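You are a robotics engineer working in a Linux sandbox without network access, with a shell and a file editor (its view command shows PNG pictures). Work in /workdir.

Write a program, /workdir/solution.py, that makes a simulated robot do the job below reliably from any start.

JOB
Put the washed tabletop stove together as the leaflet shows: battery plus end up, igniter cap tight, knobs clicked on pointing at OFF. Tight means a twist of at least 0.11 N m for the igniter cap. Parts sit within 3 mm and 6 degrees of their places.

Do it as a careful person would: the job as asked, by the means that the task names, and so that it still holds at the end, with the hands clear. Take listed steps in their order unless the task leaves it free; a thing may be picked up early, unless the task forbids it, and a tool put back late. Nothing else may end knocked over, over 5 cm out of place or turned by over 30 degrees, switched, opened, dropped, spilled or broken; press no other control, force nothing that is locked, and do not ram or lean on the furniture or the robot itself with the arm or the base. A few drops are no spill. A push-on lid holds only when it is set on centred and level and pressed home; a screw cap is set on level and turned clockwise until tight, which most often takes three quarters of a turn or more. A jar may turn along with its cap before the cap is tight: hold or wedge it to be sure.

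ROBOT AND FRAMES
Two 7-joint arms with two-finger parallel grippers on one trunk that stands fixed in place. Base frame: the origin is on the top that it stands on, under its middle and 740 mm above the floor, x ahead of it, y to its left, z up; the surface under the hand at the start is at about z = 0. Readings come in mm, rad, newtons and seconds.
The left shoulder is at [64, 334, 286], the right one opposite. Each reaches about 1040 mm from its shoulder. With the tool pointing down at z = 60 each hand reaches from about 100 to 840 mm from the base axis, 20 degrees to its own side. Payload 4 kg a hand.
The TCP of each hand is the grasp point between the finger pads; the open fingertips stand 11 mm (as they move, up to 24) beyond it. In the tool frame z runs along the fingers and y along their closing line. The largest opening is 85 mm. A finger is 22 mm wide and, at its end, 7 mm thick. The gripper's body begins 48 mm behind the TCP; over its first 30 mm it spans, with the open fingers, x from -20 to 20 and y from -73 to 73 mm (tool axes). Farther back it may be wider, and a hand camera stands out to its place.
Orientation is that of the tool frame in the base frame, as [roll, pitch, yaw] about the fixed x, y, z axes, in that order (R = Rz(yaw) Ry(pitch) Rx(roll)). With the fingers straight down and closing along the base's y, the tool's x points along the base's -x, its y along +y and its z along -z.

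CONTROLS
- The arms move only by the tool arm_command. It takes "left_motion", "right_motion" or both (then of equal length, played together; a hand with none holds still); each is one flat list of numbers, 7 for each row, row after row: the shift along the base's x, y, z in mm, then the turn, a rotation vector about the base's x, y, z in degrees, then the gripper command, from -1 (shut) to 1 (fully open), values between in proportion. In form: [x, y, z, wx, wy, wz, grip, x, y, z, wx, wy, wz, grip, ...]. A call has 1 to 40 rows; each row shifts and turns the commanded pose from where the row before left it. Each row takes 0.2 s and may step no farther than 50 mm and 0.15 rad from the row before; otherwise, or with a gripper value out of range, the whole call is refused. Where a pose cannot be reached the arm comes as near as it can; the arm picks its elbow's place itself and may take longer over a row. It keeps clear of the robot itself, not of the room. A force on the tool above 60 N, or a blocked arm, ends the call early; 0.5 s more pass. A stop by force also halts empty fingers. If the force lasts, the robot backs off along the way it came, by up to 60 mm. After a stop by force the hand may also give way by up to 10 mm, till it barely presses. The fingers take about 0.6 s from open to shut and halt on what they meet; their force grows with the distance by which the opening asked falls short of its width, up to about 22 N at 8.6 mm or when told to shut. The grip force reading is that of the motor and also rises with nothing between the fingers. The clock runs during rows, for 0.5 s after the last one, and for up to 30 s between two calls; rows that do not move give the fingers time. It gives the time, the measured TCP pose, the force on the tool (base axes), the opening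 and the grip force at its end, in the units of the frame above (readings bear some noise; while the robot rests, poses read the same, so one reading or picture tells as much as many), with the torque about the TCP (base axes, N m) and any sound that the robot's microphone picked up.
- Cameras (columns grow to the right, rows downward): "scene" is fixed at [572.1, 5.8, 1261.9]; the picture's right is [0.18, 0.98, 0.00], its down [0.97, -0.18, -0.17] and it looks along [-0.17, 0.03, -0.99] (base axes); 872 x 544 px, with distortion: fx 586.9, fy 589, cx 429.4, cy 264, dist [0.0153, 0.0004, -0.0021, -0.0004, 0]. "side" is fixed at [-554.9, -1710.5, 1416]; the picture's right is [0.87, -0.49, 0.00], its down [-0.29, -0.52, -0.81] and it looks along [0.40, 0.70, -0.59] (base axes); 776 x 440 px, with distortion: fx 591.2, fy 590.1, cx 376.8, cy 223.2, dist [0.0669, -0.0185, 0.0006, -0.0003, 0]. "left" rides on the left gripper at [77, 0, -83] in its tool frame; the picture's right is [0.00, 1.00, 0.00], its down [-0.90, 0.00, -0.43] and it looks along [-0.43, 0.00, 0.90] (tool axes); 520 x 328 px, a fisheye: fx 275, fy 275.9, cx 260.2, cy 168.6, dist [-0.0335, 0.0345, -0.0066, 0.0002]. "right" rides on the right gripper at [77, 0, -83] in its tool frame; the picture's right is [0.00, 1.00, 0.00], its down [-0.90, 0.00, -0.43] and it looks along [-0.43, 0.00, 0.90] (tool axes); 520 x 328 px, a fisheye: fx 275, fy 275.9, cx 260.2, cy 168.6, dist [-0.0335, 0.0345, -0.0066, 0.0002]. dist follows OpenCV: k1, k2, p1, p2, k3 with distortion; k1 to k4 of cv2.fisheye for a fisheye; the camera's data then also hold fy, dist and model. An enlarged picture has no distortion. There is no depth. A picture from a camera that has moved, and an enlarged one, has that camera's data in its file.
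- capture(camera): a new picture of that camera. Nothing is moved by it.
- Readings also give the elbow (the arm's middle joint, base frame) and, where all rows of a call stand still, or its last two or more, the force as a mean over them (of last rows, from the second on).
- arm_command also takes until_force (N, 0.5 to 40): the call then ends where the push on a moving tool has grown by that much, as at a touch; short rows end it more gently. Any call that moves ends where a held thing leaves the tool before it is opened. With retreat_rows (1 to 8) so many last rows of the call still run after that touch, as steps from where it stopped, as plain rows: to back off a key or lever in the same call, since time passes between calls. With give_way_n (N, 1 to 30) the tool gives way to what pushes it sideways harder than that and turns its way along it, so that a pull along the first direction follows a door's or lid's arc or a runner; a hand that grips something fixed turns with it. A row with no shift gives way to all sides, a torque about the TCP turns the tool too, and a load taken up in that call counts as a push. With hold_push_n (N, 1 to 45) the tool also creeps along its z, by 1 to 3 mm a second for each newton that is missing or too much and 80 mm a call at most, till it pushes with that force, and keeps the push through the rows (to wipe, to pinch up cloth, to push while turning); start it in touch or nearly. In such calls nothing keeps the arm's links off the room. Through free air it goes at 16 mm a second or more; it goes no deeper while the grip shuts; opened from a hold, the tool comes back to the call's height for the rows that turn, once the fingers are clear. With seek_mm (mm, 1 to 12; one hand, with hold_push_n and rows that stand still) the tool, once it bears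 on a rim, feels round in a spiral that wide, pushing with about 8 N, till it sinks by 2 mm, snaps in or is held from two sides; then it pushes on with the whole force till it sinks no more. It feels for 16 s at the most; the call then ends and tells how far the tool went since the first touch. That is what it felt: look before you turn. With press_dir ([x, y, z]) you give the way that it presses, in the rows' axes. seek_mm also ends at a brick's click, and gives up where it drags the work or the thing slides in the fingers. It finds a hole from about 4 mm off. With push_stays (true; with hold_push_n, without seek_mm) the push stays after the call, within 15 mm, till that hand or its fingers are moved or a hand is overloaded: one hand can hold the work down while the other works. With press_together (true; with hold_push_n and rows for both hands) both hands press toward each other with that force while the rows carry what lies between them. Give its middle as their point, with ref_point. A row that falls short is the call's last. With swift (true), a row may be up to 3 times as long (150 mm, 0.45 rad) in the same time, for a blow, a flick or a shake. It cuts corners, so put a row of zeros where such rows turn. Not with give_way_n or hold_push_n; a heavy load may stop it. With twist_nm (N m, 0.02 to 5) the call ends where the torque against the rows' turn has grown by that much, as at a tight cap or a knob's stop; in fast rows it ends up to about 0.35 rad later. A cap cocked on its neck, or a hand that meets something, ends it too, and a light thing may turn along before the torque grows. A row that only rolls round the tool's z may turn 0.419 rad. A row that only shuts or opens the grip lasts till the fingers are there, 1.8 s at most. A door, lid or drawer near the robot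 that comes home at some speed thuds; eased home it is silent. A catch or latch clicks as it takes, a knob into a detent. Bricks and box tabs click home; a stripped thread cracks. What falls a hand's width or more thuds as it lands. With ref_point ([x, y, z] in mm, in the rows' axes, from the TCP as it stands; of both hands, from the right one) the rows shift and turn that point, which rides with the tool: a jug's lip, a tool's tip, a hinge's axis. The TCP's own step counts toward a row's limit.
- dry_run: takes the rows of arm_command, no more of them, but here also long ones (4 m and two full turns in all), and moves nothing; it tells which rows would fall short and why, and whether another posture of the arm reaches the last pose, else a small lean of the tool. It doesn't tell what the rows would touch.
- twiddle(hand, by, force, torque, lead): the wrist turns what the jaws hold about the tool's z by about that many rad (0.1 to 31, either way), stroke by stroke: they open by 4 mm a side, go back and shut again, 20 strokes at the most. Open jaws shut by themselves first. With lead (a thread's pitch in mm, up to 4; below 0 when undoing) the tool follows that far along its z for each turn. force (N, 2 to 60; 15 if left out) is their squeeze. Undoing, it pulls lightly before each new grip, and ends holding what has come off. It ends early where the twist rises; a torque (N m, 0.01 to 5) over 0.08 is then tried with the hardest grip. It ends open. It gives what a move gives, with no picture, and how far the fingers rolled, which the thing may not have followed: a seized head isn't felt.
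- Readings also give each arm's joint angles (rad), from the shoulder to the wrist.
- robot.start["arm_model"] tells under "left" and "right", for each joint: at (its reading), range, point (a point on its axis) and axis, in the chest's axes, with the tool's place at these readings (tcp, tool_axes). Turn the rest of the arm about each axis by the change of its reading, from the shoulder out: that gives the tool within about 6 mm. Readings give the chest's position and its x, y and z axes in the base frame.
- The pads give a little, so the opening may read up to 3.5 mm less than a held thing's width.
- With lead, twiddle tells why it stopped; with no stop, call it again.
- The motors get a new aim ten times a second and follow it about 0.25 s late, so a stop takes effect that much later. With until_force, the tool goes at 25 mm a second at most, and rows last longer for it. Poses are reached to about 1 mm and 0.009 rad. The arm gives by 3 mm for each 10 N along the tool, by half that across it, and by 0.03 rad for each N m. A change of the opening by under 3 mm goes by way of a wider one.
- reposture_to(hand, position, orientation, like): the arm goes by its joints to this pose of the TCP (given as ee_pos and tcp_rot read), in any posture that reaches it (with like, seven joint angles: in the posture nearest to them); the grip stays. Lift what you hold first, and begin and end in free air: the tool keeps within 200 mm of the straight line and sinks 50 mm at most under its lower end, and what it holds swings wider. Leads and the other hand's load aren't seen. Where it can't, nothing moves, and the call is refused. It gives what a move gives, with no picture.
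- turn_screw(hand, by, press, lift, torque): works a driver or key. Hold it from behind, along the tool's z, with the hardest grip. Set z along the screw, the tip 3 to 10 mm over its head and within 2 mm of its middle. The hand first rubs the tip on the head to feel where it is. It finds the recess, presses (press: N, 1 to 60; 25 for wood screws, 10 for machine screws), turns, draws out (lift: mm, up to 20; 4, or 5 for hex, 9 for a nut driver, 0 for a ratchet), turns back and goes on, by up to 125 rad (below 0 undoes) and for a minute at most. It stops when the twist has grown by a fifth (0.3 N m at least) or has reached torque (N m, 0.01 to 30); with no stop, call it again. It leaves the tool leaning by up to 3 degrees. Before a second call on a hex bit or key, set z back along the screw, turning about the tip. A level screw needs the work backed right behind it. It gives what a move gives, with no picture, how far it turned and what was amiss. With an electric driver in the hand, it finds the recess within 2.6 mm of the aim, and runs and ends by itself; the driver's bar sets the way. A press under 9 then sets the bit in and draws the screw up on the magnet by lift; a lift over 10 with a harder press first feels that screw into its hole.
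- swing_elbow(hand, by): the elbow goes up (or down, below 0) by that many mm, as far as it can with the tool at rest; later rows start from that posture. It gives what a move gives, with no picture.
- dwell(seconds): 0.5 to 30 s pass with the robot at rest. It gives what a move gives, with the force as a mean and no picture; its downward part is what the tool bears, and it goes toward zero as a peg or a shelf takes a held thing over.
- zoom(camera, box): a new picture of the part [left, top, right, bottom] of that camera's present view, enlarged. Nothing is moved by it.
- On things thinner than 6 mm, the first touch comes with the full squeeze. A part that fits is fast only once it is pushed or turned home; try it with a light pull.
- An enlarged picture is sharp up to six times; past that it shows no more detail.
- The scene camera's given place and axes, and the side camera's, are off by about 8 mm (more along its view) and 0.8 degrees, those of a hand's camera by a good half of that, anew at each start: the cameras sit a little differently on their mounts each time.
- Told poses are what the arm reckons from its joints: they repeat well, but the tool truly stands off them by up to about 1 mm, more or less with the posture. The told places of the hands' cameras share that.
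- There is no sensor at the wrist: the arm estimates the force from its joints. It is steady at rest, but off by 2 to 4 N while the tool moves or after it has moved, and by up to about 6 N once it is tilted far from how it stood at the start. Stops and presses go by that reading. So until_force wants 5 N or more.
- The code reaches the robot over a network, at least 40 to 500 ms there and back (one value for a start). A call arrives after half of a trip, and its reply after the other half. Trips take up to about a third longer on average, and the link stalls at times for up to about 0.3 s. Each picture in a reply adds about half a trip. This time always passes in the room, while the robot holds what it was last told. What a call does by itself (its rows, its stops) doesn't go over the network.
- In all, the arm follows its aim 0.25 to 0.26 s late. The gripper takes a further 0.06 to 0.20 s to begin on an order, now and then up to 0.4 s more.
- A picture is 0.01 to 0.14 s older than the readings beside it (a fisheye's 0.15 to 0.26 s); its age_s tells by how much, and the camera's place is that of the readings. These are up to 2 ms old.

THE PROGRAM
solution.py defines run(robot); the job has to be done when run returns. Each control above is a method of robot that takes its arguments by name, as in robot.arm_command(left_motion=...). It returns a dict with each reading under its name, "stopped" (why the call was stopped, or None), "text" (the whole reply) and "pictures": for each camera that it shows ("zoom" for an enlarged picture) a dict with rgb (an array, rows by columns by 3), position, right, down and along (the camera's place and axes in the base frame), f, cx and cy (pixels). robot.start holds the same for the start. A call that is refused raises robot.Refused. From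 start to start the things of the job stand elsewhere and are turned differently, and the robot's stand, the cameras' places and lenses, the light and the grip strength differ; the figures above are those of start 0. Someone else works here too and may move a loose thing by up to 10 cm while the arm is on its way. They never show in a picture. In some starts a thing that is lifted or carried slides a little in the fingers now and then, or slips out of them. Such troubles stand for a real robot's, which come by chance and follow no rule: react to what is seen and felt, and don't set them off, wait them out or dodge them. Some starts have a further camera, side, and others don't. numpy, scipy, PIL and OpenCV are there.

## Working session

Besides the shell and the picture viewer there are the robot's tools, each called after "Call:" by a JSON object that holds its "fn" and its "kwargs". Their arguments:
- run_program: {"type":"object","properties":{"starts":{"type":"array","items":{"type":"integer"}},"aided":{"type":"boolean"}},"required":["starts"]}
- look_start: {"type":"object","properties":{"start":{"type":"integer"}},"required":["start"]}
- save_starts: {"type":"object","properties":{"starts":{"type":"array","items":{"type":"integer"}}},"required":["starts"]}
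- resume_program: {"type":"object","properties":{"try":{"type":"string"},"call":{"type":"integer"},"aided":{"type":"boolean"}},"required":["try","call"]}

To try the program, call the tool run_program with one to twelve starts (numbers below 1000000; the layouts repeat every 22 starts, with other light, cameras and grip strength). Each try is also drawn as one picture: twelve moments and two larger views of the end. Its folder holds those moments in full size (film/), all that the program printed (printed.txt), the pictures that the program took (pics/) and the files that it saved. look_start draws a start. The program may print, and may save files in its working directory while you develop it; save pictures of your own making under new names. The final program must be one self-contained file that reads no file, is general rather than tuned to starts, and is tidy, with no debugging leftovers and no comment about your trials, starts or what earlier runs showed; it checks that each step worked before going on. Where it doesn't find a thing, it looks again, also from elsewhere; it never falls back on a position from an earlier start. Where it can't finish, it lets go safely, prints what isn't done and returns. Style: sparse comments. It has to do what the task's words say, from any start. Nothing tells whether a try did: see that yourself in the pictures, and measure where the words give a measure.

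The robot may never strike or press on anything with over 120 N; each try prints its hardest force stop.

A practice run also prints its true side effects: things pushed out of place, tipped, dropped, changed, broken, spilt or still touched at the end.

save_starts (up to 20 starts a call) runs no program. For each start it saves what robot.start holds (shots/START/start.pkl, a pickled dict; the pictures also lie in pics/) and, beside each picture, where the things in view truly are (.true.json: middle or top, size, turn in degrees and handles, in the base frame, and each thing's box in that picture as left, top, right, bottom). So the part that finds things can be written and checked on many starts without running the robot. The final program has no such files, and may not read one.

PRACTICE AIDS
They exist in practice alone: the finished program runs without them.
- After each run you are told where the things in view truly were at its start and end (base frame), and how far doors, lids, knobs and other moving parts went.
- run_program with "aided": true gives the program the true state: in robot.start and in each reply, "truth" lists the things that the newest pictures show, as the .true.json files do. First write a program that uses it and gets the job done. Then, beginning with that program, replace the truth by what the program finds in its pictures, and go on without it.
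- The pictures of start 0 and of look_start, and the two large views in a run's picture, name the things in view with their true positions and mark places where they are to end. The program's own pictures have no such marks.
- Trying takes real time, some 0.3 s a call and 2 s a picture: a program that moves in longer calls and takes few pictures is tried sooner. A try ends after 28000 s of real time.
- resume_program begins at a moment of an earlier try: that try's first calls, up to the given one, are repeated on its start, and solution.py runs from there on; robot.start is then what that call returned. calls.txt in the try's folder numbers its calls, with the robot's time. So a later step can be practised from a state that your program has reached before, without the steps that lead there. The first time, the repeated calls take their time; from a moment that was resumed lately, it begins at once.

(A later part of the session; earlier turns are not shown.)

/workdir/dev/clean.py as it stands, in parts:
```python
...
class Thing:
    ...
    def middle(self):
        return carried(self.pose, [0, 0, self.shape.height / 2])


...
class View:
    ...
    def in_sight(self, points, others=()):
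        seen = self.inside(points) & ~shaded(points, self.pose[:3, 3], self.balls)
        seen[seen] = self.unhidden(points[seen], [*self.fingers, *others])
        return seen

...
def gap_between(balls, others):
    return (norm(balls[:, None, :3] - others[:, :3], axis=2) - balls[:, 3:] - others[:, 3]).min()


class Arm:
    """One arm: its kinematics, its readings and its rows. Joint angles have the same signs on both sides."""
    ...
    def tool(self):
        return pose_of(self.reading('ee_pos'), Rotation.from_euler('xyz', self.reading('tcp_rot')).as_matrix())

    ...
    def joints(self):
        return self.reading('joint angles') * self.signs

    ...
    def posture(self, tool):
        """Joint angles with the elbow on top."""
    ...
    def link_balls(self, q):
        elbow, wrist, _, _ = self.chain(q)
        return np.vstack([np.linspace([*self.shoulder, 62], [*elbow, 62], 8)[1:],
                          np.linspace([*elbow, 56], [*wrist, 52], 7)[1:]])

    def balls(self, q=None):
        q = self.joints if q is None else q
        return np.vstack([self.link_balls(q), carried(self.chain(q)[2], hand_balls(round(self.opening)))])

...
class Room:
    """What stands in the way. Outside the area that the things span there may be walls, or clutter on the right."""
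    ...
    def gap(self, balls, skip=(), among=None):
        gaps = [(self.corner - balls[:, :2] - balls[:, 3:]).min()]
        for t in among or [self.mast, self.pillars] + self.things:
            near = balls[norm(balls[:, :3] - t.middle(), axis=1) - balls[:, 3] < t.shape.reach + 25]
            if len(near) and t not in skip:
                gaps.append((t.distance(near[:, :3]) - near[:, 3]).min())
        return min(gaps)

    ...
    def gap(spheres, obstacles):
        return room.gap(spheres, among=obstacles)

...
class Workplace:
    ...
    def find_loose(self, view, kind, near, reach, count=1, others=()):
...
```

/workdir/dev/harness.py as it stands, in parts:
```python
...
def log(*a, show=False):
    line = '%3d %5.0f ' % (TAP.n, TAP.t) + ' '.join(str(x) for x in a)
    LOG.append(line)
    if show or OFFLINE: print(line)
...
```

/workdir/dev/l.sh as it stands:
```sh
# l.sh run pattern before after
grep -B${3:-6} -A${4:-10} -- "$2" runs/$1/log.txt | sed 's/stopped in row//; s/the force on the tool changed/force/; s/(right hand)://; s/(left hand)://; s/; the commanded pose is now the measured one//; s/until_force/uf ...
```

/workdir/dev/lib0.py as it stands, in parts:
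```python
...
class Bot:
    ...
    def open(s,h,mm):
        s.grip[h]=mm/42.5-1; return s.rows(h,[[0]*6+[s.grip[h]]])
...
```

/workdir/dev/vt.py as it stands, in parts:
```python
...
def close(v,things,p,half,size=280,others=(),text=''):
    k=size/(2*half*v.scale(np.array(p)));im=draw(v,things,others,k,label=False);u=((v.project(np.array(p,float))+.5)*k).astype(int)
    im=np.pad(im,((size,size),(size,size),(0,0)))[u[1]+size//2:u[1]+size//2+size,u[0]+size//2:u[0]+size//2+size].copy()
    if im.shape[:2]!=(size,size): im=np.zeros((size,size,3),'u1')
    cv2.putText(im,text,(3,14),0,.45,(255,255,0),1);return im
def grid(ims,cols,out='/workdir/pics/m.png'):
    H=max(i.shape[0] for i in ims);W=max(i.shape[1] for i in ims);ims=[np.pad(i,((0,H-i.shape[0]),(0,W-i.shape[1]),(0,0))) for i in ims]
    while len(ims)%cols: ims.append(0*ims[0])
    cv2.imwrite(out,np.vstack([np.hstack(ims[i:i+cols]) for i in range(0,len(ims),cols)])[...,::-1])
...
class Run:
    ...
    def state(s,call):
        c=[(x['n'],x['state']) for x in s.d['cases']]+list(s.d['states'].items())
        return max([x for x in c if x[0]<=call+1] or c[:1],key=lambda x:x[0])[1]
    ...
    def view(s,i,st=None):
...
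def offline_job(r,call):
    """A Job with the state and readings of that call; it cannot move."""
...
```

Call:
{"fn": "run_program", "kwargs": {"starts": [1,2,3,5,6,8,9,10], "aided": true}}

```text
start 1: the program ran to its end; ended at 602 s after 305 calls; force stops 0; side effects: none; picture: runs/015_start1/film.png
truly, at the start (base frame, mm): tabletop stove middle [359.0, 222.0, 46.0], turned -86.0 degrees; drip pan middle [239.0, 715.0, 8.0], turned 88.0 degrees; burner head middle [119.0, 126.0, 13.0], turned -26.0 degrees; flame ring middle [78.0, -83.0, 7.0], turned 160.0 degrees; burner cap middle [319.0, -98.0, 6.0], turned 111.0 degrees; pan support middle [74.0, 583.0, 30.0], turned 1.0 degrees; knob bezel middle [143.0, -182.0, 5.0], turned 115.0 degrees; drip pan middle [413.0, 726.0, 8.0], turned -126.0 degrees; burner head middle [124.0, 29.0, 13.0], turned 113.0 degrees; flame ring middle [15.0, -194.0, 7.0], turned -77.0 degrees; burner cap middle [430.0, -124.0, 6.0], turned 37.0 degrees; pan support middle [405.0, 543.0, 30.0], turned 8.0 degrees; knob bezel middle [214.0, -212.0, 5.0], turned 89.0 degrees; wok ring middle [580.0, -148.0, 20.0], turned 99.0 degrees; battery middle [475.0, -281.0, 25.0], turned -103.0 degrees; stove knob middle [292.0, -242.0, 14.0], turned -111.0 degrees
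truly, at the end (base frame, mm): tabletop stove middle [359.0, 222.0, 46.0], turned -86.0 degrees; drip pan middle [383.0, 328.0, 76.0], turned 31.0 degrees; burner head middle [382.0, 328.0, 86.0], turned -86.0 degrees; flame ring middle [383.0, 328.0, 100.0], turned -107.0 degrees; burner cap middle [382.0, 329.0, 106.0], turned 163.0 degrees; pan support middle [383.0, 329.0, 98.0], turned -86.0 degrees; knob bezel middle [262.0, 320.0, 73.0], turned 132.0 degrees; drip pan middle [396.0, 118.0, 76.0], turned 163.0 degrees; burner head middle [396.0, 118.0, 86.0], turned -85.0 degrees; flame ring middle [396.0, 118.0, 100.0], turned 61.0 degrees; burner cap middle [396.0, 118.0, 106.0], turned 58.0 degrees; pan support middle [398.0, 119.0, 98.0], turned -86.0 degrees; knob bezel middle [277.0, 110.0, 73.0], turned 116.0 degrees; wok ring middle [383.0, 329.0, 140.0], turned -86.0 degrees; battery middle [270.0, 216.0, 77.0], turned -36.0 degrees; stove knob middle [277.0, 111.0, 91.0], turned -87.0 degrees
Trying again: stopped in row 9 (left hand): the held thing left the tool; the commanded pose is now the measured one.
Trying again: the pan support slipped out of the fingers.
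305   602 END cpu 37 pics 76

start 2: the program ran to its end; ended at 635 s after 297 calls; force stops 0; side effects: none; picture: runs/015_start2/film.png
truly, at the start (base frame, mm): tabletop stove middle [281.0, 24.0, 46.0], turned -85.0 degrees; drip pan middle [160.0, 509.0, 8.0], turned 90.0 degrees; burner head middle [304.0, -373.0, 13.0], turned 112.0 degrees; flame ring middle [556.0, -316.0, 7.0], turned 130.0 degrees; burner cap middle [267.0, -262.0, 6.0], turned -89.0 degrees; pan support middle [218.0, 337.0, 30.0], turned -84.0 degrees; knob bezel middle [101.0, -457.0, 5.0], turned 111.0 degrees; drip pan middle [354.0, 525.0, 8.0], turned -4.0 degrees; burner head middle [501.0, -229.0, 13.0], turned -85.0 degrees; flame ring middle [176.0, -246.0, 7.0], turned -58.0 degrees; burner cap middle [406.0, -274.0, 6.0], turned -109.0 degrees; pan support middle [438.0, 347.0, 30.0], turned -101.0 degrees; knob bezel middle [202.0, -519.0, 5.0], turned 21.0 degrees; wok ring middle [583.0, -461.0, 20.0], turned 147.0 degrees; battery middle [403.0, -474.0, 29.0], turned -97.0 degrees; stove knob middle [387.0, -364.0, 14.0], turned 73.0 degrees
truly, at the end (base frame, mm): tabletop stove middle [281.0, 24.0, 46.0], turned -85.0 degrees; drip pan middle [303.0, 131.0, 76.0], turned 9.0 degrees; burner head middle [320.0, -78.0, 86.0], turned -86.0 degrees; flame ring middle [302.0, 131.0, 100.0], turned -160.0 degrees; burner cap middle [321.0, -78.0, 106.0], turned -53.0 degrees; pan support middle [303.0, 131.0, 98.0], turned -85.0 degrees; knob bezel middle [200.0, -88.0, 73.0], turned -108.0 degrees; drip pan middle [321.0, -78.0, 76.0], turned -149.0 degrees; burner head middle [302.0, 131.0, 86.0], turned -85.0 degrees; flame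 ring middle [321.0, -79.0, 100.0], turned -53.0 degrees; burner cap middle [302.0, 131.0, 106.0], turned -56.0 degrees; pan support middle [321.0, -79.0, 98.0], turned -175.0 degrees; knob bezel middle [182.0, 120.0, 73.0], turned 178.0 degrees; wok ring middle [303.0, 130.0, 140.0], turned -175.0 degrees; battery middle [191.0, 16.0, 77.0], turned -16.0 degrees; stove knob middle [182.0, 121.0, 91.0], turned -85.0 degrees
Trying again: stopped in row 8 (right hand): the held thing left the tool; the commanded pose is now the measured one.
297   635 END cpu 46 pics 73

start 3: the program ran to its end; ended at 610 s after 296 calls; force stops 0; side effects: none; picture: runs/015_start3/film.png
truly, at the start (base frame, mm): tabletop stove middle [322.0, 201.0, 46.0], turned -90.0 degrees; drip pan middle [243.0, 736.0, 8.0], turned 46.0 degrees; burner head middle [175.0, -81.0, 13.0], turned 55.0 degrees; flame ring middle [11.0, -178.0, 7.0], turned -145.0 degrees; burner cap middle [391.0, -60.0, 6.0], turned -90.0 degrees; pan support middle [226.0, 530.0, 30.0], turned -127.0 degrees; knob bezel middle [123.0, 148.0, 5.0], turned -42.0 degrees; drip pan middle [515.0, 717.0, 8.0], turned 90.0 degrees; burner head middle [307.0, -150.0, 13.0], turned -28.0 degrees; flame ring middle [600.0, -254.0, 7.0], turned 88.0 degrees; burner cap middle [436.0, -156.0, 6.0], turned -54.0 degrees; pan support middle [505.0, 535.0, 30.0], turned 171.0 degrees; knob bezel middle [154.0, -242.0, 5.0], turned 154.0 degrees; wok ring middle [581.0, -100.0, 20.0], turned 95.0 degrees; battery middle [437.0, -307.0, 25.0], turned -47.0 degrees; stove knob middle [307.0, -236.0, 14.0], turned -60.0 degrees
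truly, at the end (base frame, mm): tabletop stove middle [322.0, 201.0, 46.0], turned -90.0 degrees; drip pan middle [353.0, 306.0, 76.0], turned 0.0 degrees; burner head middle [353.0, 305.0, 86.0], turned -90.0 degrees; flame ring middle [354.0, 306.0, 100.0], turned 5.0 degrees; burner cap middle [354.0, 305.0, 106.0], turned -31.0 degrees; pan support middle [354.0, 305.0, 98.0], turned 180.0 degrees; knob bezel middle [233.0, 307.0, 73.0], turned -68.0 degrees; drip pan middle [352.0, 96.0, 76.0], turned 14.0 degrees; burner head middle [352.0, 96.0, 86.0], turned -90.0 degrees; flame ring middle [352.0, 96.0, 100.0], turned 2.0 degrees; burner cap middle [352.0, 97.0, 106.0], turned -25.0 degrees; pan support middle [352.0, 96.0, 98.0], turned 90.0 degrees; knob bezel middle [231.0, 96.0, 73.0], turned 124.0 degrees; wok ring middle [352.0, 305.0, 140.0], turned -90.0 degrees; battery middle [232.0, 202.0, 77.0], turned 29.0 degrees; stove knob middle [233.0, 307.0, 91.0], turned -90.0 degrees
Trying again: the fingers missed the flame ring.
296   610 END cpu 38 pics 70

start 5: the program ran to its end; ended at 214 s after 96 calls; force stops 0; side effects: none; picture: runs/015_start5/film.png
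truly, at the start (base frame, mm): tabletop stove middle [338.0, 30.0, 46.0], turned -91.0 degrees; drip pan middle [242.0, 573.0, 8.0], turned -58.0 degrees; burner head middle [127.0, -116.0, 13.0], turned -5.0 degrees; flame ring middle [227.0, -248.0, 7.0], turned -24.0 degrees; burner cap middle [404.0, -252.0, 6.0], turned -94.0 degrees; pan support middle [251.0, 379.0, 30.0], turned -179.0 degrees; knob bezel middle [437.0, -521.0, 5.0], turned 6.0 degrees; drip pan middle [450.0, 532.0, 8.0], turned -17.0 degrees; burner head middle [138.0, -247.0, 13.0], turned 27.0 degrees; flame ring middle [62.0, -450.0, 7.0], turned -86.0 degrees; burner cap middle [391.0, -347.0, 6.0], turned -90.0 degrees; pan support middle [438.0, 337.0, 30.0], turned -86.0 degrees; knob bezel middle [173.0, -535.0, 5.0], turned -60.0 degrees; wok ring middle [516.0, -325.0, 20.0], turned -3.0 degrees; battery middle [290.0, -408.0, 25.0], turned -8.0 degrees; stove knob middle [209.0, -453.0, 14.0], turned 167.0 degrees
truly, at the end (base frame, mm): tabletop stove middle [338.0, 30.0, 46.0], turned -91.0 degrees; drip pan middle [370.0, 135.0, 76.0], turned -150.0 degrees; burner head middle [370.0, 135.0, 86.0], turned -91.0 degrees; flame ring middle [227.0, -248.0, 7.0], turned -24.0 degrees; burner cap middle [404.0, -252.0, 6.0], turned -94.0 degrees; pan support middle [251.0, 379.0, 30.0], turned -179.0 degrees; knob bezel middle [437.0, -521.0, 5.0], turned 6.0 degrees; drip pan middle [367.0, -75.0, 76.0], turned -155.0 degrees; burner head middle [138.0, -247.0, 13.0], turned 27.0 degrees; flame ring middle [62.0, -450.0, 7.0], turned -86.0 degrees; burner cap middle [391.0, -347.0, 6.0], turned -90.0 degrees; pan support middle [523.0, 337.0, 30.0], turned -88.0 degrees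; knob bezel middle [173.0, -535.0, 5.0], turned -60.0 degrees; wok ring middle [516.0, -325.0, 20.0], turned -3.0 degrees; battery middle [290.0, -408.0, 25.0], turned -8.0 degrees; stove knob middle [209.0, -453.0, 14.0], turned 167.0 degrees
Giving up: the burner head could not be fitted. Not fitted: burner head, flame ring, flame ring, burner cap, burner cap, pan support, pan support, wok ring, battery, igniter cap, bezel, bezel, knob, knob.
 96   214 END cpu 19 pics 36

start 6: the program ran to its end; ended at 610 s after 302 calls; force stops 0; side effects: none; picture: runs/015_start6/film.png
truly, at the start (base frame, mm): tabletop stove middle [364.0, 230.0, 46.0], turned -89.0 degrees; drip pan middle [226.0, 721.0, 8.0], turned -140.0 degrees; burner head middle [158.0, 50.0, 13.0], turned -74.0 degrees; flame ring middle [470.0, -118.0, 7.0], turned 107.0 degrees; burner cap middle [404.0, -32.0, 6.0], turned -65.0 degrees; pan support middle [162.0, 542.0, 30.0], turned -89.0 degrees; knob bezel middle [124.0, -236.0, 5.0], turned -11.0 degrees; drip pan middle [457.0, 717.0, 8.0], turned 150.0 degrees; burner head middle [91.0, -64.0, 13.0], turned 67.0 degrees; flame ring middle [493.0, -320.0, 7.0], turned -101.0 degrees; burner cap middle [255.0, -40.0, 6.0], turned 149.0 degrees; pan support middle [432.0, 535.0, 30.0], turned -87.0 degrees; knob bezel middle [229.0, -202.0, 5.0], turned -16.0 degrees; wok ring middle [600.0, -148.0, 20.0], turned 177.0 degrees; battery middle [549.0, -254.0, 25.0], turned 120.0 degrees; stove knob middle [286.0, -273.0, 14.0], turned -57.0 degrees
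truly, at the end (base frame, mm): tabletop stove middle [364.0, 230.0, 46.0], turned -89.0 degrees; drip pan middle [396.0, 126.0, 76.0], turned 131.0 degrees; burner head middle [393.0, 336.0, 86.0], turned -89.0 degrees; flame ring middle [393.0, 335.0, 100.0], turned 153.0 degrees; burner cap middle [395.0, 125.0, 106.0], turned -48.0 degrees; pan support middle [393.0, 335.0, 98.0], turned -179.0 degrees; knob bezel middle [276.0, 124.0, 73.0], turned -85.0 degrees; drip pan middle [393.0, 335.0, 76.0], turned 92.0 degrees; burner head middle [396.0, 125.0, 86.0], turned -89.0 degrees; flame ring middle [396.0, 126.0, 100.0], turned -40.0 degrees; burner cap middle [393.0, 335.0, 106.0], turned -150.0 degrees; pan support middle [395.0, 126.0, 98.0], turned -179.0 degrees; knob bezel middle [273.0, 334.0, 73.0], turned 91.0 degrees; wok ring middle [392.0, 336.0, 140.0], turned 91.0 degrees; battery middle [273.0, 229.0, 77.0], turned 178.0 degrees; stove knob middle [272.0, 334.0, 91.0], turned -89.0 degrees
302   610 END cpu 36 pics 72

start 8: the program ran to its end; ended at 408 s after 242 calls; force stops 0; side effects: none; picture: runs/015_start8/film.png
truly, at the start (base frame, mm): tabletop stove middle [349.0, 220.0, 46.0], turned -90.0 degrees; drip pan middle [145.0, 725.0, 8.0], turned -125.0 degrees; burner head middle [30.0, -99.0, 13.0], turned 107.0 degrees; flame ring middle [254.0, -303.0, 7.0], turned 87.0 degrees; burner cap middle [390.0, -40.0, 6.0], turned -175.0 degrees; pan support middle [129.0, 486.0, 30.0], turned -176.0 degrees; knob bezel middle [173.0, 23.0, 5.0], turned 27.0 degrees; drip pan middle [443.0, 723.0, 8.0], turned -57.0 degrees; burner head middle [173.0, -117.0, 13.0], turned 40.0 degrees; flame ring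 middle [479.0, -298.0, 7.0], turned 15.0 degrees; burner cap middle [312.0, -155.0, 6.0], turned -71.0 degrees; pan support middle [369.0, 529.0, 30.0], turned -101.0 degrees; knob bezel middle [132.0, -212.0, 5.0], turned 82.0 degrees; wok ring middle [620.0, -132.0, 20.0], turned 7.0 degrees; battery middle [491.0, -64.0, 25.0], turned -128.0 degrees; stove knob middle [390.0, -121.0, 14.0], turned 14.0 degrees
truly, at the end (base frame, mm): tabletop stove middle [349.0, 220.0, 46.0], turned -90.0 degrees; drip pan middle [379.0, 324.0, 76.0], turned 176.0 degrees; burner head middle [379.0, 325.0, 86.0], turned -90.0 degrees; flame ring middle [254.0, -303.0, 7.0], turned 87.0 degrees; burner cap middle [390.0, -40.0, 6.0], turned -175.0 degrees; pan support middle [129.0, 486.0, 30.0], turned -176.0 degrees; knob bezel middle [173.0, 23.0, 5.0], turned 27.0 degrees; drip pan middle [379.0, 115.0, 76.0], turned -132.0 degrees; burner head middle [173.0, -117.0, 13.0], turned 40.0 degrees; flame ring middle [479.0, -298.0, 7.0], turned 15.0 degrees; burner cap middle [312.0, -155.0, 6.0], turned -71.0 degrees; pan support middle [369.0, 529.0, 30.0], turned -101.0 degrees; knob bezel middle [132.0, -212.0, 5.0], turned 82.0 degrees; wok ring middle [620.0, -132.0, 20.0], turned 7.0 degrees; battery middle [491.0, -64.0, 25.0], turned -128.0 degrees; stove knob middle [390.0, -121.0, 14.0], turned 14.0 degrees
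Trying again: the burner head is no longer where it was.
Trying again: the burner head is no longer where it was.
Giving up: a burner head is not to be seen. Not fitted: burner head, flame ring, flame ring, burner cap, burner cap, pan support, pan support, wok ring, battery, igniter cap, bezel, bezel, knob, knob.
242   408 END cpu 57 pics 144

start 9: the program ran to its end; ended at 626 s after 303 calls; force stops 0; side effects: none; picture: runs/015_start9/film.png
truly, at the start (base frame, mm): tabletop stove middle [294.0, 122.0, 46.0], turned -92.0 degrees; drip pan middle [166.0, 618.0, 8.0], turned -10.0 degrees; burner head middle [90.0, -105.0, 13.0], turned -17.0 degrees; flame ring middle [330.0, -156.0, 7.0], turned -107.0 degrees; burner cap middle [431.0, -149.0, 6.0], turned 140.0 degrees; pan support middle [185.0, 447.0, 30.0], turned -92.0 degrees; knob bezel middle [273.0, -424.0, 5.0], turned -73.0 degrees; drip pan middle [404.0, 620.0, 8.0], turned -156.0 degrees; burner head middle [210.0, -170.0, 13.0], turned 78.0 degrees; flame ring middle [219.0, -266.0, 7.0], turned -93.0 degrees; burner cap middle [443.0, -242.0, 6.0], turned -92.0 degrees; pan support middle [427.0, 431.0, 30.0], turned -173.0 degrees; knob bezel middle [38.0, -206.0, 5.0], turned -55.0 degrees; wok ring middle [577.0, -246.0, 20.0], turned -174.0 degrees; battery middle [399.0, -303.0, 25.0], turned -130.0 degrees; stove knob middle [294.0, -259.0, 14.0], turned -51.0 degrees
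truly, at the end (base frame, mm): tabletop stove middle [294.0, 122.0, 46.0], turned -92.0 degrees; drip pan middle [329.0, 226.0, 76.0], turned -74.0 degrees; burner head middle [321.0, 16.0, 86.0], turned -92.0 degrees; flame ring middle [329.0, 226.0, 100.0], turned -78.0 degrees; burner cap middle [320.0, 15.0, 106.0], turned 154.0 degrees; pan support middle [328.0, 225.0, 98.0], turned 178.0 degrees; knob bezel middle [209.0, 230.0, 73.0], turned -14.0 degrees; drip pan middle [320.0, 16.0, 76.0], turned 110.0 degrees; burner head middle [329.0, 226.0, 86.0], turned -92.0 degrees; flame ring middle [320.0, 15.0, 100.0], turned -65.0 degrees; burner cap middle [329.0, 226.0, 106.0], turned -49.0 degrees; pan support middle [321.0, 16.0, 98.0], turned 88.0 degrees; knob bezel middle [200.0, 21.0, 73.0], turned -147.0 degrees; wok ring middle [329.0, 226.0, 140.0], turned -93.0 degrees; battery middle [204.0, 126.0, 77.0], turned -60.0 degrees; stove knob middle [200.0, 21.0, 91.0], turned -92.0 degrees
303   626 END cpu 38 pics 72

start 10: the program ran to its end; ended at 754 s after 417 calls; force stops 0; side effects: none; picture: runs/015_start10/film.png
truly, at the start (base frame, mm): tabletop stove middle [327.0, 215.0, 46.0], turned -90.0 degrees; drip pan middle [214.0, 710.0, 8.0], turned 124.0 degrees; burner head middle [154.0, 256.0, 13.0], turned 5.0 degrees; flame ring middle [217.0, -58.0, 7.0], turned -99.0 degrees; burner cap middle [315.0, -60.0, 6.0], turned 8.0 degrees; pan support middle [111.0, 501.0, 30.0], turned 90.0 degrees; knob bezel middle [179.0, -305.0, 5.0], turned -100.0 degrees; drip pan middle [479.0, 732.0, 8.0], turned -172.0 degrees; burner head middle [149.0, 156.0, 13.0], turned -100.0 degrees; flame ring middle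 [290.0, -140.0, 7.0], turned -69.0 degrees; burner cap middle [380.0, -155.0, 6.0], turned 95.0 degrees; pan support middle [437.0, 546.0, 30.0], turned 105.0 degrees; knob bezel middle [504.0, -282.0, 5.0], turned 15.0 degrees; wok ring middle [565.0, -111.0, 20.0], turned 174.0 degrees; battery middle [261.0, -308.0, 25.0], turned 97.0 degrees; stove knob middle [235.0, -230.0, 14.0], turned -5.0 degrees
truly, at the end (base frame, mm): tabletop stove middle [327.0, 215.0, 46.0], turned -90.0 degrees; drip pan middle [358.0, 321.0, 76.0], turned 81.0 degrees; burner head middle [358.0, 111.0, 86.0], turned -90.0 degrees; flame ring middle [358.0, 320.0, 100.0], turned -24.0 degrees; burner cap middle [358.0, 320.0, 106.0], turned 68.0 degrees; pan support middle [358.0, 320.0, 98.0], turned 0.0 degrees; knob bezel middle [237.0, 110.0, 73.0], turned -69.0 degrees; drip pan middle [358.0, 110.0, 76.0], turned 113.0 degrees; burner head middle [358.0, 320.0, 86.0], turned -90.0 degrees; flame ring middle [358.0, 110.0, 100.0], turned -55.0 degrees; burner cap middle [357.0, 110.0, 106.0], turned 95.0 degrees; pan support middle [358.0, 110.0, 98.0], turned 0.0 degrees; knob bezel middle [237.0, 320.0, 73.0], turned 69.0 degrees; wok ring middle [358.0, 320.0, 140.0], turned 0.0 degrees; battery middle [237.0, 215.0, 77.0], turned 98.0 degrees; stove knob middle [237.0, 110.0, 91.0], turned -90.0 degrees
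 75   124 REFUSED reposture_to it found no way there; nothing moved
Trying again: it found no way there; nothing moved.
 93   148 REFUSED reposture_to it found no way there; nothing moved
Trying again: it found no way there; nothing moved.
111   173 REFUSED reposture_to it found no way there; nothing moved
Trying again: it found no way there; nothing moved.
129   198 REFUSED reposture_to it found no way there; nothing moved
Trying again: it found no way there; nothing moved.
147   222 REFUSED reposture_to it found no way there; nothing moved
Trying again: it found no way there; nothing moved.
221   341 REFUSED reposture_to it found no way there; nothing moved
Trying again: it found no way there; nothing moved.
223   343 REFUSED reposture_to it found no way there; nothing moved
Trying again: it found no way there; nothing moved.
241   367 REFUSED reposture_to it found no way there; nothing moved
Trying again: it found no way there; nothing moved.
417   754 END cpu 47 pics 92
```

```bash
cd /workdir; tail -22 runs/015_start5/log.txt | sed 's/  */ /g' | cut -c1-200; echo; bash dev/l.sh 015_start8 TROUBLE 4 5; grep "^      " runs/015_start8/log.txt | tr -s ' ' | tr '\n' ';'; echo; bash dev/l.sh 015_start10 REFUSED 3 0 | head -32
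```

```text
 82 163 next_move == left burner head [ 139. -245.9 -0.1] y-194.6 t0.0 s0.88 cost 1.89 lean 42 open 64 final True goal [365.7 -75.2 73. ] 
 83 170 27r R [ 59.8 -629.6 191.5] F [-0.1 -0.2 1.2] Tz -0.12 op 64.0 
 84 175 22r L [ 137.1 -240.8 93.8] F [ 0.5 -0.6 0.8] Tz 0.03 op 64.5 
 85 175 spot_again True burner head [ 138.1 -247.4 0.2] y26.9 t0.0 s0.88 sc 0.97 TRUE d[ 0.1 -0.4 -0.3] y27.0 t0 z[0.0, 25.0] #32
 85 175 STATE burner head
 85 175 next_move == right burner head [ 138.1 -247.4 0.2] y26.9 t0.0 s0.88 cost 1.23 lean 42 open 64 final True goal [365.7 -75.2 73. ] 
 86 180 22r L [320.4 180.4 190.2] F [-1.3 -2.1 0.3] Tz 0.02 op 64.5 
 87 186 26r R [ 139.9 -241.9 92.4] F [0.7 0.1 2.8] Tz 0.28 op 64.0 
 88 186 spot_again True burner head [ 138.8 -246.1 -0.1] y-196.5 t0.0 s0.88 sc 0.72 TRUE d[ 0.8 0.9 -0.6] y27.0 t0 z[0.0, 25.0] #33
 88 186 STATE burner head
 88 186 next_move == left burner head [ 138.8 -246.1 -0.1] y-196.5 t0.0 s0.88 cost 1.85 lean 22 open 64 final True goal [365.7 -75.2 73. ] 
 89 194 31r R [ 59.8 -850.3 199.5] F [0.4 0.1 2. ] Tz -0.04 op 64.0 
 90 199 20r L [ 138.6 -244.4 93.9] F [ 0. -0.5 0.2] Tz -0.02 op 64.5 
 91 199 spot_again True burner head [ 138.1 -247.4 0.1] y26.9 t0.0 s0.88 sc 0.87 TRUE d[ 0.1 -0.4 -0.4] y27.0 t0 z[0.0, 25.0] #34
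 91 199 STATE burner head
 91 199 next_move == right burner head [ 138.1 -247.4 0.1] y26.9 t0.0 s0.88 cost 1.23 lean 42 open 64 final True goal [365.7 -75.2 73. ] 
 92 204 20r L [319.2 180.1 189.4] F [-0.6 -0.8 -0.7] Tz 0.02 op 64.5 
 93 211 31r R [ 139.4 -242.4 94. ] F [ 1.3 -0.1 1.4] Tz 0.24 op 64.0 
 94 211 spot_again True burner head [ 138.7 -246.1 -0. ] y-197.9 t0.0 s0.88 sc 0.71 TRUE d[ 0.7 0.9 -0.5] y27.0 t0 z[0.0, 25.0] #35
 95 212 2r L [320. 180.4 230.6] F [-0.5 -0.4 0.1] Tz 0.17 op 64.5 
 96 214 7r R [ 139. -242.1 260.3] F [0.3 0.2 0.8] Tz 0.21 op 64.0 
 96 214 END cpu 19 pics 36

142 246 STATE burner head
142 246 next_move == right burner head [ 382.2 -601.9 0. ] y-225.3 t0.0 s0.54 cost 0.19 lean 0 open 64 final True goal [379. 115.3 73. ] 
143 249 9r R [ 382. -602. 92.4] F [-1.1 0.4 0.1] Tz -0.07 op 63.9 
144 249 spot_again False burner head [ 382.2 -601.9 0. ] y-225.3 t0.0 s0.54 sc 0.12 #81
144 249 TROUBLE the burner head is no longer where it was
145 251 5r R [ 381.6 -601.8 201. ] F [-1.9 -0.5 -0.7] Tz -0.10 op 64.5 
146 252 4r R [ 381.6 -601.7 199.7] F [-1.5 -0.4 -0.4] Tz -0.11 op 85.2 
147 252 take_in right missing ['burner head'] #82
148 252 take_in scene missing ['burner head'] #83
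149 252 take_in scene missing ['burner head'] #84
--
185 308 next_move == right burner head [ 372.3 -602.7 -0. ] y-243.8 t0.0 s0.53 cost 0.22 lean 0 open 64 final True goal [379. 115.3 73. ] 
186 314 23r L [342.2 432. 189.5] F [-0.5 -0.8 -0.9] Tz -0.12 op 85.2 
187 317 10r R [ 374.1 -602.6 95. ] F [0.4 0.6 4.4] Tz 0.08 op 68.1 
188 317 spot_again False burner head [ 372.3 -602.7 -0. ] y-243.8 t0.0 s0.53 sc 0.07 #110
188 317 TROUBLE the burner head is no longer where it was
189 320 5r R [ 372.1 -602.8 197.7] F [-1.7 0.6 0.7] Tz -0.03 op 63.9 
190 321 4r R [ 372.2 -602.8 197.6] F [-1.8 0.4 0.4] Tz 0.01 op 85.2 
191 321 take_in right missing ['burner head'] #111
192 321 take_in scene missing ['burner head'] #112
193 321 take_in scene missing ['burner head'] #113
 stove [349. 220.3 -0. ] y-90.0 t0.0 s9.00; flame ring [ 479.5 -298. -0. ] y0.4 t0.0 s0.94; flame ring [ 254.5 -302.4 -0. ] y0.4 t0.0 s0.91; burner cap [ 311.6 -154.3 -0. ] y0.4 t0.0 s0.84; wok ring [ 621. -131.7 -0.1] y-83.0 t0.0 s0.84; igniter cap [ 319.4 -283.4 -0. ] y0.4 t0.0 s0.99; bezel [173.5 23.9 -0. ] y0.4 t0.0 s0.91; bezel [ 132.1 -211.5 -0. ] y0.4 t0.0 s0.91; knob [ 270.2 -224.3 -0. ] y-91.6 t0.0 s0.90; knob [ 390.7 -120.7 -0. ] y13.2 t0.0 s0.88; holder [ 377.4 -232.7 -0. ] y0.4 t0.0 s0.97; battery [491.5 -64.1 -0. ] y0.4 t0.0 s0.89; leaflet [514.6 185.5 -0.2] y1.4 t60.0 s0.88; drip pan [145.5 725. -0. ] y0.4 t0.0 s0.90; pan support [130. 486.8 -0. ] y-176.2 t0.0 s0.85; pan support [369.5 529.4 -0. ] y78.3 t0.0 s0.75; drip pan [444.1 723.4 -0. ] y0.4 t0.0 s0.87; burner cap [ 173. -123.7 0. ] y0.0 t0.0 s0.94; burner head [ 29.9 -97.9 0. ] y-252.9 t0.0 s0.88 ;
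 72 121 1r R [152.7 251.1 28.7] F [0.1 3.3 0.1] Tz -0.03 op 50.0 
 73 122 3r R [152.9 251.5 52.9] F [ 0.5 1.6 -4.2] Tz -0.09 op 50.0 
 74 124 6r R [213.7 248.2 139.1] F [ 0. 3.3 -2.3] Tz -0.22 op 50.0 
 75 124 REFUSED reposture_to it found no way there; nothing moved
--
 90 145 1r R [152.7 251.4 28.8] F [-1.1 0. -0.1] Tz 0.00 op 50.0 
 91 146 2r R [152.5 251. 52.2] F [ 0. 1.1 -3.5] Tz -0.23 op 50.0 
 92 148 6r R [213.7 247.5 139.2] F [-0.6 1.6 -1.7] Tz -0.04 op 50.0 
 93 148 REFUSED reposture_to it found no way there; nothing moved
--
108 170 1r R [153.3 252.6 28.5] F [-0.8 1.2 0. ] Tz -0.11 op 50.0 
109 171 2r R [152.7 252.2 52.7] F [-0.3 2.5 -3.4] Tz -0.14 op 50.0 
110 173 6r R [214.2 248.2 138.5] F [-2.1 1.1 -1.7] Tz -0.06 op 50.0 
111 173 REFUSED reposture_to it found no way there; nothing moved
--
126 195 1r R [153.4 252.8 29.2] F [ 0.4 2.5 -1.6] Tz 0.04 op 50.0 
127 196 3r R [153.5 252.8 53.1] F [ 0.8 2.2 -4.5] Tz -0.04 op 50.0 
128 198 6r R [214.9 248.3 138.5] F [-0.4 1.8 -2.2] Tz -0.05 op 50.0 
129 198 REFUSED reposture_to it found no way there; nothing moved
--
144 219 1r R [153.1 253.5 28.8] F [-1.3 0.7 -0.5] Tz -0.14 op 50.5 
145 220 2r R [152.9 253.1 52.5] F [-0.1 0.8 -3.3] Tz -0.17 op 50.5 
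146 222 6r R [215.3 249.3 138.5] F [-1. 1.4 -2. ] Tz -0.07 op 50.5 
147 222 REFUSED reposture_to it found no way there; nothing moved
--
218 339 1r R [ 380.5 -155.4 23.6] F [0.3 0.5 0.9] Tz -0.06 op 51.6 
219 340 2r R [ 379.8 -155.3 47.1] F [ 0.5 -0.1 -4.9] Tz -0.29 op 51.6 
220 341 5r R [390.9 -94.8 108.9] F [ 1. 0. -2.2] Tz 0.07 op 51.6 
221 341 REFUSED reposture_to it found no way there; nothing moved
222 343 4r R {'uf': 12} [391.2 -94.9 139.3] F [-0.4 0. -3.8] Tz -0.02 op 51.6 
223 343 REFUSED reposture_to it found no way there; nothing moved
--
```

```bash
cd /workdir; cat > /tmp/g.py <<'E'
exec(open('/workdir/dev/vt.py').read())
import glob
for d in sorted(glob.glob('/workdir/runs/01[345]_*')):
    r=Run(d.split('/')[-1]);rd=dict(r.d['start'])
    for i,(n,k,x) in enumerate(r.d['tape']):
        if n=='reposture_to' and (i+1) not in (93,111,129,147,223):
            arms={h:Arm(None,rd,h) for h in('left','right')};a=arms[k['hand']];o=arms['left' if a.name=='right' else 'right'];room=Room();q=a.posture(a.tool)
            print(d[-11:],i+1,a.name[0],a.tool[:3,3].round(),a.joints,'nom mast %d arm %d | now %d %d'%(room.gap(a.link_balls(q),among=[room.mast]),gap_between(a.balls(q),o.balls()),room.gap(a.link_balls(a.joints),among=[room.mast]),gap_between(a.balls(),o.balls())),
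              'REFUSED' if isinstance(x,str) else 'q3 %.2f dt %.1f'%(Arm(None,x,a.name).joints[2],x['time_s']-rd['time_s']))
        if not isinstance(x,str) and n!='zoom': rd.update(x)
r=Run('015_start5');ims=[]
for i in (32,33,35):
    v=r.view(i,r.state(94));h=[t for t in v.things if t.kind=='burner head' and not t.fitted][0]
    ims+=[close(v,[],h.middle(),45),close(v,[h],h.middle(),45)]
r=Run('015_start8')
for c in r.d['cases']:
    if any(k=='burner cap' and norm(p[:2,3]-[173,-123])<12 for k,p,_,_ in c['state']['things']): print('first known at',c['fn'],c['pic']);break
    last=c
j=offline_job(r,min(r.d['states']))
for i in [c['pic'] for c in r.d['cases'] if c['fn']=='take_in'][:26]:
    v=r.view(i,r.state(min(r.d['states'])));p=np.array([173,-117,13.])
    if v.in_sight(p[None])[0]:
        f=[j.find_loose(v,k,p,15)[:1] for k in ('burner head','burner cap')];print(i,v.camera.name,[round(t[0].score,2) if t else 0 for t in f],'last' if i==last['pic'] else '')
        if len(ims)<12 or i==last['pic']: ims+=[close(v,f[i==last['pic']],p,45,text=str(i))]
grid(ims,7)
E
python3 /tmp/g.py
```

```text
/013_start0 15 l [371.  35. 150.] [-1.43  0.64  1.03  1.83 -0.62  1.04 -0.34] nom mast 28 arm 350 | now 45 297 q3 0.00 dt 3.3
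/013_start0 227 l [ 60. -80. 230.] [-0.81  0.59 -1.18  1.71  0.57  1.24  1.26] nom mast 28 arm 131 | now 34 121 q3 -0.07 dt 3.6
/013_start0 280 l [372. 573. 202.] [-0.18  0.56  1.26  1.86 -0.58  1.16  0.84] nom mast -222 arm 558 | now -216 538 q3 0.03 dt 3.9
/013_start0 332 r [ 96. 145. 230.] [ 0.87  0.72  1.12  1.49 -0.65  1.34 -1.82] nom mast 116 arm 78 | now 172 71 q3 0.03 dt 3.5
/013_start0 336 r [ 478. -636.  200.] [-0.06  0.77 -1.09  1.44  0.69  1.35 -0.62] nom mast 70 arm 565 | now 78 549 q3 -0.02 dt 3.5
/013_start0 447 l [ 183. -118.  230.] [-0.68  0.68 -1.09  1.53  0.62  1.31  1.63] nom mast 34 arm 129 | now 33 124 q3 -0.05 dt 3.4
/013_start0 453 r [ 449. -436.  230.] [-1.04  0.58  1.2   1.73 -0.58  1.23 -0.44] nom mast 99 arm 543 | now 88 566 q3 0.01 dt 3.8
/013_start0 514 l [428. 456. 206.] [-0.51  0.51  1.23  1.87 -0.54  1.15  1.13] nom mast -108 arm 552 | now -106 507 q3 0.01 dt 3.9
013_start10 70 r [152. 251. 130.] [ 1.95  0.65 -0.57  2.04 -0.21 -0.15  0.69] nom mast 59 arm 64 | now 30 66 q3 -0.01 dt 4.7
013_start10 85 r [ 523. -213.  193.] [-0.04  0.46  0.46  1.72  2.79 -0.89 -2.46] nom mast 73 arm 539 | now 68 551 q3 -0.01 dt 10.3
013_start10 320 r [ 288. -697.  229.] [-0.26  0.57 -1.2   1.7   0.56  1.27 -1.48] nom mast 260 arm 64 | now 256 54 q3 -0.01 dt 3.8
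013_start10 443 r [191. -50. 230.] [ 0.08  0.34  1.32  2.   -0.38  1.08  0.2 ] nom mast 205 arm 251 | now 222 247 q3 0.06 dt 4.0
013_start10 447 r [ 287. -696.  230.] [-0.27  0.55 -1.17  1.7   0.54  1.25 -1.46] nom mast 261 arm 560 | now 264 550 q3 -0.01 dt 3.7
013_start10 496 r [ 348. -302.  230.] [-1.08  0.49  1.59  2.05 -0.53  1.16 -0.97] nom mast 199 arm 534 | now 183 546 q3 0.09 dt 4.8
/013_start4 67 r [118. -82. 157.] [ 0.34  1.14  2.01  2.35 -1.04  1.5   0.88] nom mast 160 arm 253 | now 117 238 REFUSED
/014_start0 15 l [371.  34. 150.] [-1.42  0.63  1.02  1.83 -0.62  1.03 -0.34] nom mast 28 arm 350 | now 44 299 q3 0.01 dt 3.3
/014_start2 50 l [238. 451. 104.] [-0.26  0.59  1.04  2.26 -0.41  0.92  0.85] nom mast -126 arm 566 | now -123 541 q3 0.01 dt 3.5
/014_start4 306 r [ 190. -614.  110.] [-0.47  0.61 -1.06  2.12  0.68  1.   -0.27] nom mast 287 arm 521 | now 264 510 q3 -0.03 dt 3.6
/014_start7 181 l [317. 637. 200.] [ 0.21  0.44  0.94  1.84 -0.4   1.07  0.43] nom mast -288 arm 163 | now -282 88 q3 0.03 dt 3.4
015_start10 75 r [214. 248. 139.] [ 2.01  0.71 -0.73  1.94  0.25  0.02  0.46] nom mast 80 arm 66 | now 15 71 REFUSED
015_start10 165 r [186. 254. 138.] [ 1.96  0.67 -0.61  1.98  0.43 -0.05  0.15] nom mast 70 arm 60 | now 26 64 q3 -0.01 dt 4.7
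015_start10 221 r [391. -95. 109.] [-0.01  0.72  0.97  1.91  2.38 -0.92 -2.46] nom mast 158 arm 270 | now 150 267 REFUSED
015_start10 241 r [388.   6. 144.] [ 0.22  0.77  0.98  1.66  2.43 -1.1  -2.38] nom mast 161 arm 179 | now 155 173 REFUSED
015_start10 253 r [ 382. -154.  145.] [-0.24  0.6   1.06  1.99  2.49 -0.94 -2.5 ] nom mast 166 arm 337 | now 156 334 q3 -0.01 dt 8.8
/015_start2 43 l [216. 458. 103.] [-0.17  0.58  1.03  2.29 -0.4   0.92  0.81] nom mast -146 arm 551 | now -143 477 q3 0.01 dt 3.5
/015_start3 17 r [ 463. -285.  283.] [-0.72  0.64  1.42  1.61 -0.64  1.45 -2.4 ] nom mast 85 arm 469 | now 70 471 q3 -0.00 dt 4.4
/015_start3 237 l [196. 706. 200.] [ 0.61  0.41  0.85  1.84 -0.35  1.04  0.38] nom mast -355 arm 103 | now -347 80 q3 0.04 dt 2.9
/015_start9 265 l [209. 589. 190.] [ 0.23  0.18  0.96  2.15 -0.19  0.89  0.25] nom mast -239 arm 578 | now -232 573 q3 0.03 dt 3.1
first known at take_in 20
0 scene [0.85, 0.75] 
3 scene [0.82, 0.59] 
11 scene [0.91, 0.57] 
16 right [0, 0] 
17 scene [0.86, 0.6] 
18 left [0, 0] 
19 right [0.84, 0.94] last
21 left [0.81, 0.69] 
23 right [0, 0] 
28 scene [0.81, 0.44] 
31 scene [0.75, 0.34] 
32 scene [0.88, 0.44] 
```

View /workdir/pics/m.png

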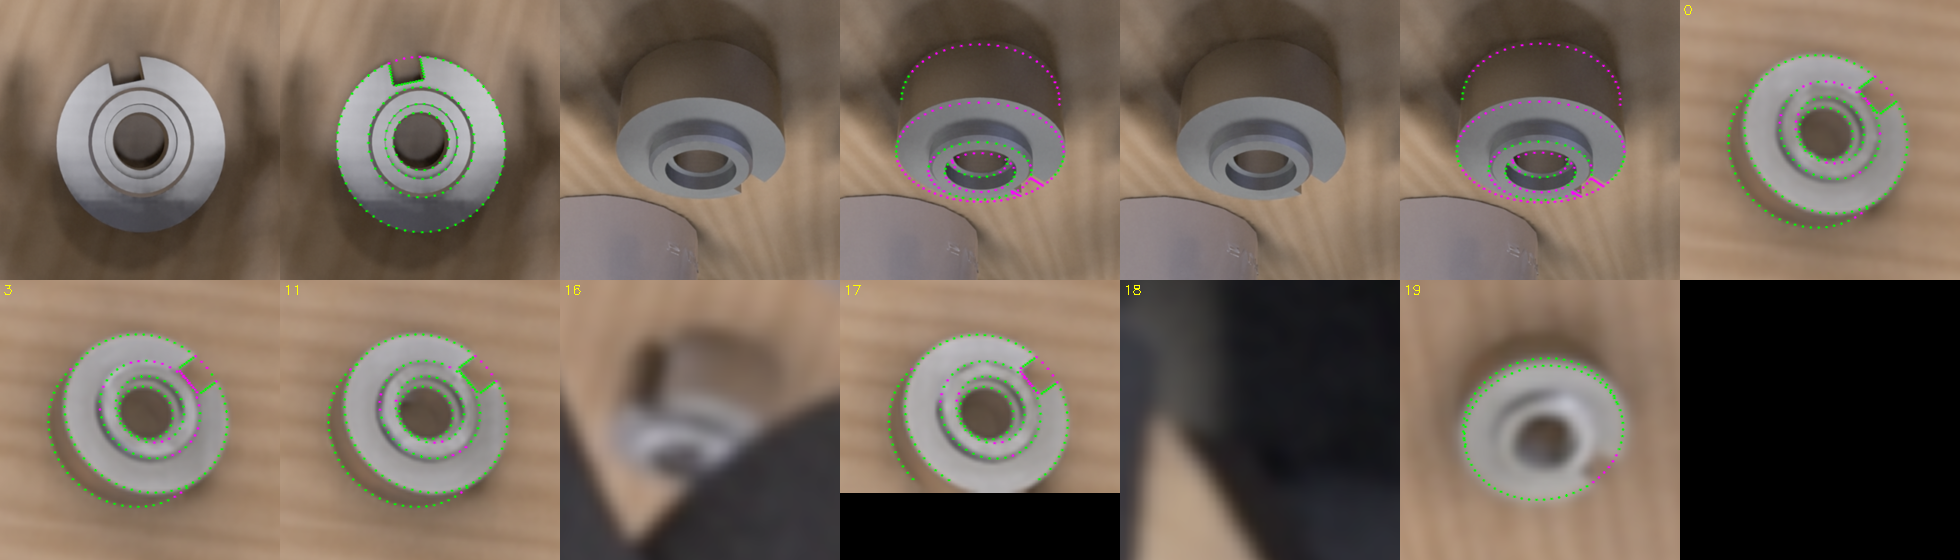

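```bash
cd /workdir; cat > dev/st.py <<'E'
import sys,glob,re,numpy as np
def vec(s): return np.array([float(x) for x in s.replace(',',' ').split()])
for d in [d for a in sys.argv[1:] for d in sorted(glob.glob(f'/workdir/runs/{a}*'))]:
    out=[];kind=''
    for l in open(d+'/log.txt'):
        n=l.split()[0] if l.strip() else ''
        if 'STATE' in l: kind=l.split('STATE')[1].strip().split()[-1]
        if m:=re.search(r'sight_load (\w*) (.*) sc ([\d.]+) t([\d.]+) slid \[(.*?)\](?: TRUE d\[(.*?)\] y\S+ t(\d+))?',l):
            s=vec(m[5]);e=np.abs(vec(m[6])).max() if m[6] else 0
            if m[1] or float(m[3])<.5 or abs(s[:3]).max()>2.6 or abs(s[3:]).max()>3 or e>1.7: out.append(f'{n} load {m[1]}{kind} sc{m[3]} t{m[4]}/{m[7]} {s.tolist()} e{e:.1f}')
        if (m:=re.search(r' lower (\S+)',l)) and (m[1]=='RAISED' or abs(float(m[1]))>1.3) and not(kind=='battery' and m[1][0]=='-'): out.append(f'{n} lower {kind} {m[1][:5]}')
        if m:=re.search(r'is_seated (\w+) (.*) sc ([\d.]+) off \[(.*?)\]',l):
            s=vec(m[4])
            if m[1]!='True' or float(m[3])<.55 or np.linalg.norm(s[:3])>1.8 or abs(s[3:]).max()>2.2: out.append(f'{n} seated {m[1]} {kind} sc{m[3]} {s.tolist()}')
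        if m:=re.search(r'spot_again True (.*?) \[.* sc ([\d.]+)(?: TRUE d\[(.*?)\])?',l):
            if float(m[2])<.55 or (m[3] and np.abs(vec(m[3])).max()>2): out.append(f'{n} spot {m[1]} sc{m[2]} d{m[3]}')
        if m:=re.search(r'twist_borne (\S+)',l): out.append('twist %s'%m[1][:4])
        if m:=re.search(r'heard: (.*)',l): out.append(m[1].strip()[:20])
        if 'TROUBLE' in l: out.append(n+' T:'+re.sub(r'stopped in row.*?: |; the comm.*','',l.split('TROUBLE')[1].strip())[:50]+f' ({kind})')
        if 'REFUSED' in l or 'out of reach' in l or 'Traceback' in l or 'blocked' in l or 'seek_mm' in l: out.append(n+' !'+re.search(r'REFUSED|out of reach|Traceback|blocked|seek_mm',l)[0])
        if 'final False' in l: out.append(n+' relay '+l.split('==')[1].split('[')[0].strip())
    print(d.split('/')[-1],' | '.join(out))
E
python3 dev/st.py 015 014_start[07]
```

```text
015_start1 54 seated True pan sc0.77 [1.8, 0.4, -0.3, -0.0, -0.0, 0.0] | 95 seated True ring sc0.99 [1.9, -0.1, 0.0, -0.0, 0.3, -0.0] | 115 T:the held thing left the tool (cap) | 131 seated True cap sc0.98 [2.0, 0.5, 0.4, 0.1, 0.7, 0.0] | 144 seated True cap sc0.91 [0.8, -2.0, -0.1, 0.0, -0.0, 0.0] | 164 T:the pan support slipped out of the fingers (support) | 180 seated True support sc0.76 [2.0, 0.4, -0.0, -0.1, -0.1, 0.0] | 194 seated True ring sc0.82 [1.9, 0.2, -0.0, 0.2, 0.4, -0.0] | twist 0.49 | 266 lower bezel 7.719 | snap | 288 seated True knob sc0.81 [1.9, -0.0, 0.1, -0.2, 0.0, 0.1] | snap
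015_start10 75 !REFUSED | 93 !REFUSED | 111 !REFUSED | 129 !REFUSED | 147 !REFUSED | 221 !REFUSED | 223 !REFUSED | 241 !REFUSED | twist 0.35 | 366 lower bezel 6.444 | snap | snap
015_start2 51 load pan sc0.82 t0.9/1 [-3.4, -0.1, 1.0, -0.4, -0.2, -3.0] e0.8 | 172 T:the held thing left the tool (ring) | twist 0.32 | 246 lower bezel 7.579 | 250 lower bezel 6.808 | 251 !seek_mm | 254 seated True bezel sc0.86 [-1.5, -1.4, 0.5, 0.2, -0.1, -0.0] | snap | 281 seated True knob sc0.90 [-1.5, -1.1, 0.0, -0.2, 0.4, 0.1] | snap
015_start3 96 T:the fingers missed the flame ring (ring) | 124 lower cap 1.897 | twist 0.36 | snap | snap
015_start5 
015_start6 twist 0.42 | 245 relay right knob | snap | 273 relay right knob | snap
015_start8 144 T:the burner head is no longer where it was (head) | 188 T:the burner head is no longer where it was (head)
015_start9 86 load ring sc0.91 t0.1/0 [-0.8, -0.1, 3.1, -0.1, 0.1, -0.2] e0.3 | 129 lower cap 3.287 | 131 load cap sc0.91 t0.1/0 [-2.7, -0.1, 1.6, -0.6, -0.1, 0.2] e2.4 | 133 lower cap 3.451 | 134 !seek_mm | twist 0.43 | 236 lower bezel 8.804 | 238 load bezel sc0.85 t7.0/6 [-2.1, -0.1, 2.1, -0.1, -7.2, -0.0] e2.0 | 240 lower bezel 7.477 | 241 !seek_mm | 243 load bezel sc0.91 t18.4/16 [-3.5, -0.1, 0.9, -0.5, -25.5, -0.6] e1.4 | 245 lower bezel 7.999 | 246 !seek_mm | 249 seated True bezel sc0.89 [-1.7, -0.9, 0.3, 0.2, -0.1, 0.0] | 275 lower knob 8.754 | 279 lower knob 8.786 | snap | 280 !seek_mm | 284 seated False knob sc0.93 [-2.4, -1.1, -0.3, 0.0, -0.1, -0.3] | 286 seated True knob sc0.88 [-2.3, -0.8, 0.4, 0.4, -0.0, -0.2] | snap
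014_start0 113 T:the held thing left the tool (cap) | 139 lower cap 1.881 | 146 seated False cap sc0.86 [-0.1, 0.8, -2.0, 1.1, -1.2, 0.0] | 170 load support sc0.71 t6.1/6 [6.1, 0.1, 2.8, -0.2, 6.1, -0.2] e1.1 | twist -0.1 | twist 0.19 | snap | snap
014_start7 34 load pan sc0.57 t1.3/3 [-1.9, 0.2, 11.0, -0.7, 1.2, -0.4] e2.7 | 47 load pan sc0.84 t1.6/1 [0.2, 0.9, 2.9, -1.4, 0.3, 0.3] e0.7 | 74 load head sc0.81 t0.4/0 [0.6, -0.2, 1.9, -1.1, -0.1, -3.9] e0.7 | 136 T:the pan support is no longer where it was (support) | 204 lower cap 4.152 | twist 0.00 | twist 0.35 | 259 T:the fingers missed the bezel (bezel) | 275 relay right knob | snap | 302 relay right knob | snap
```

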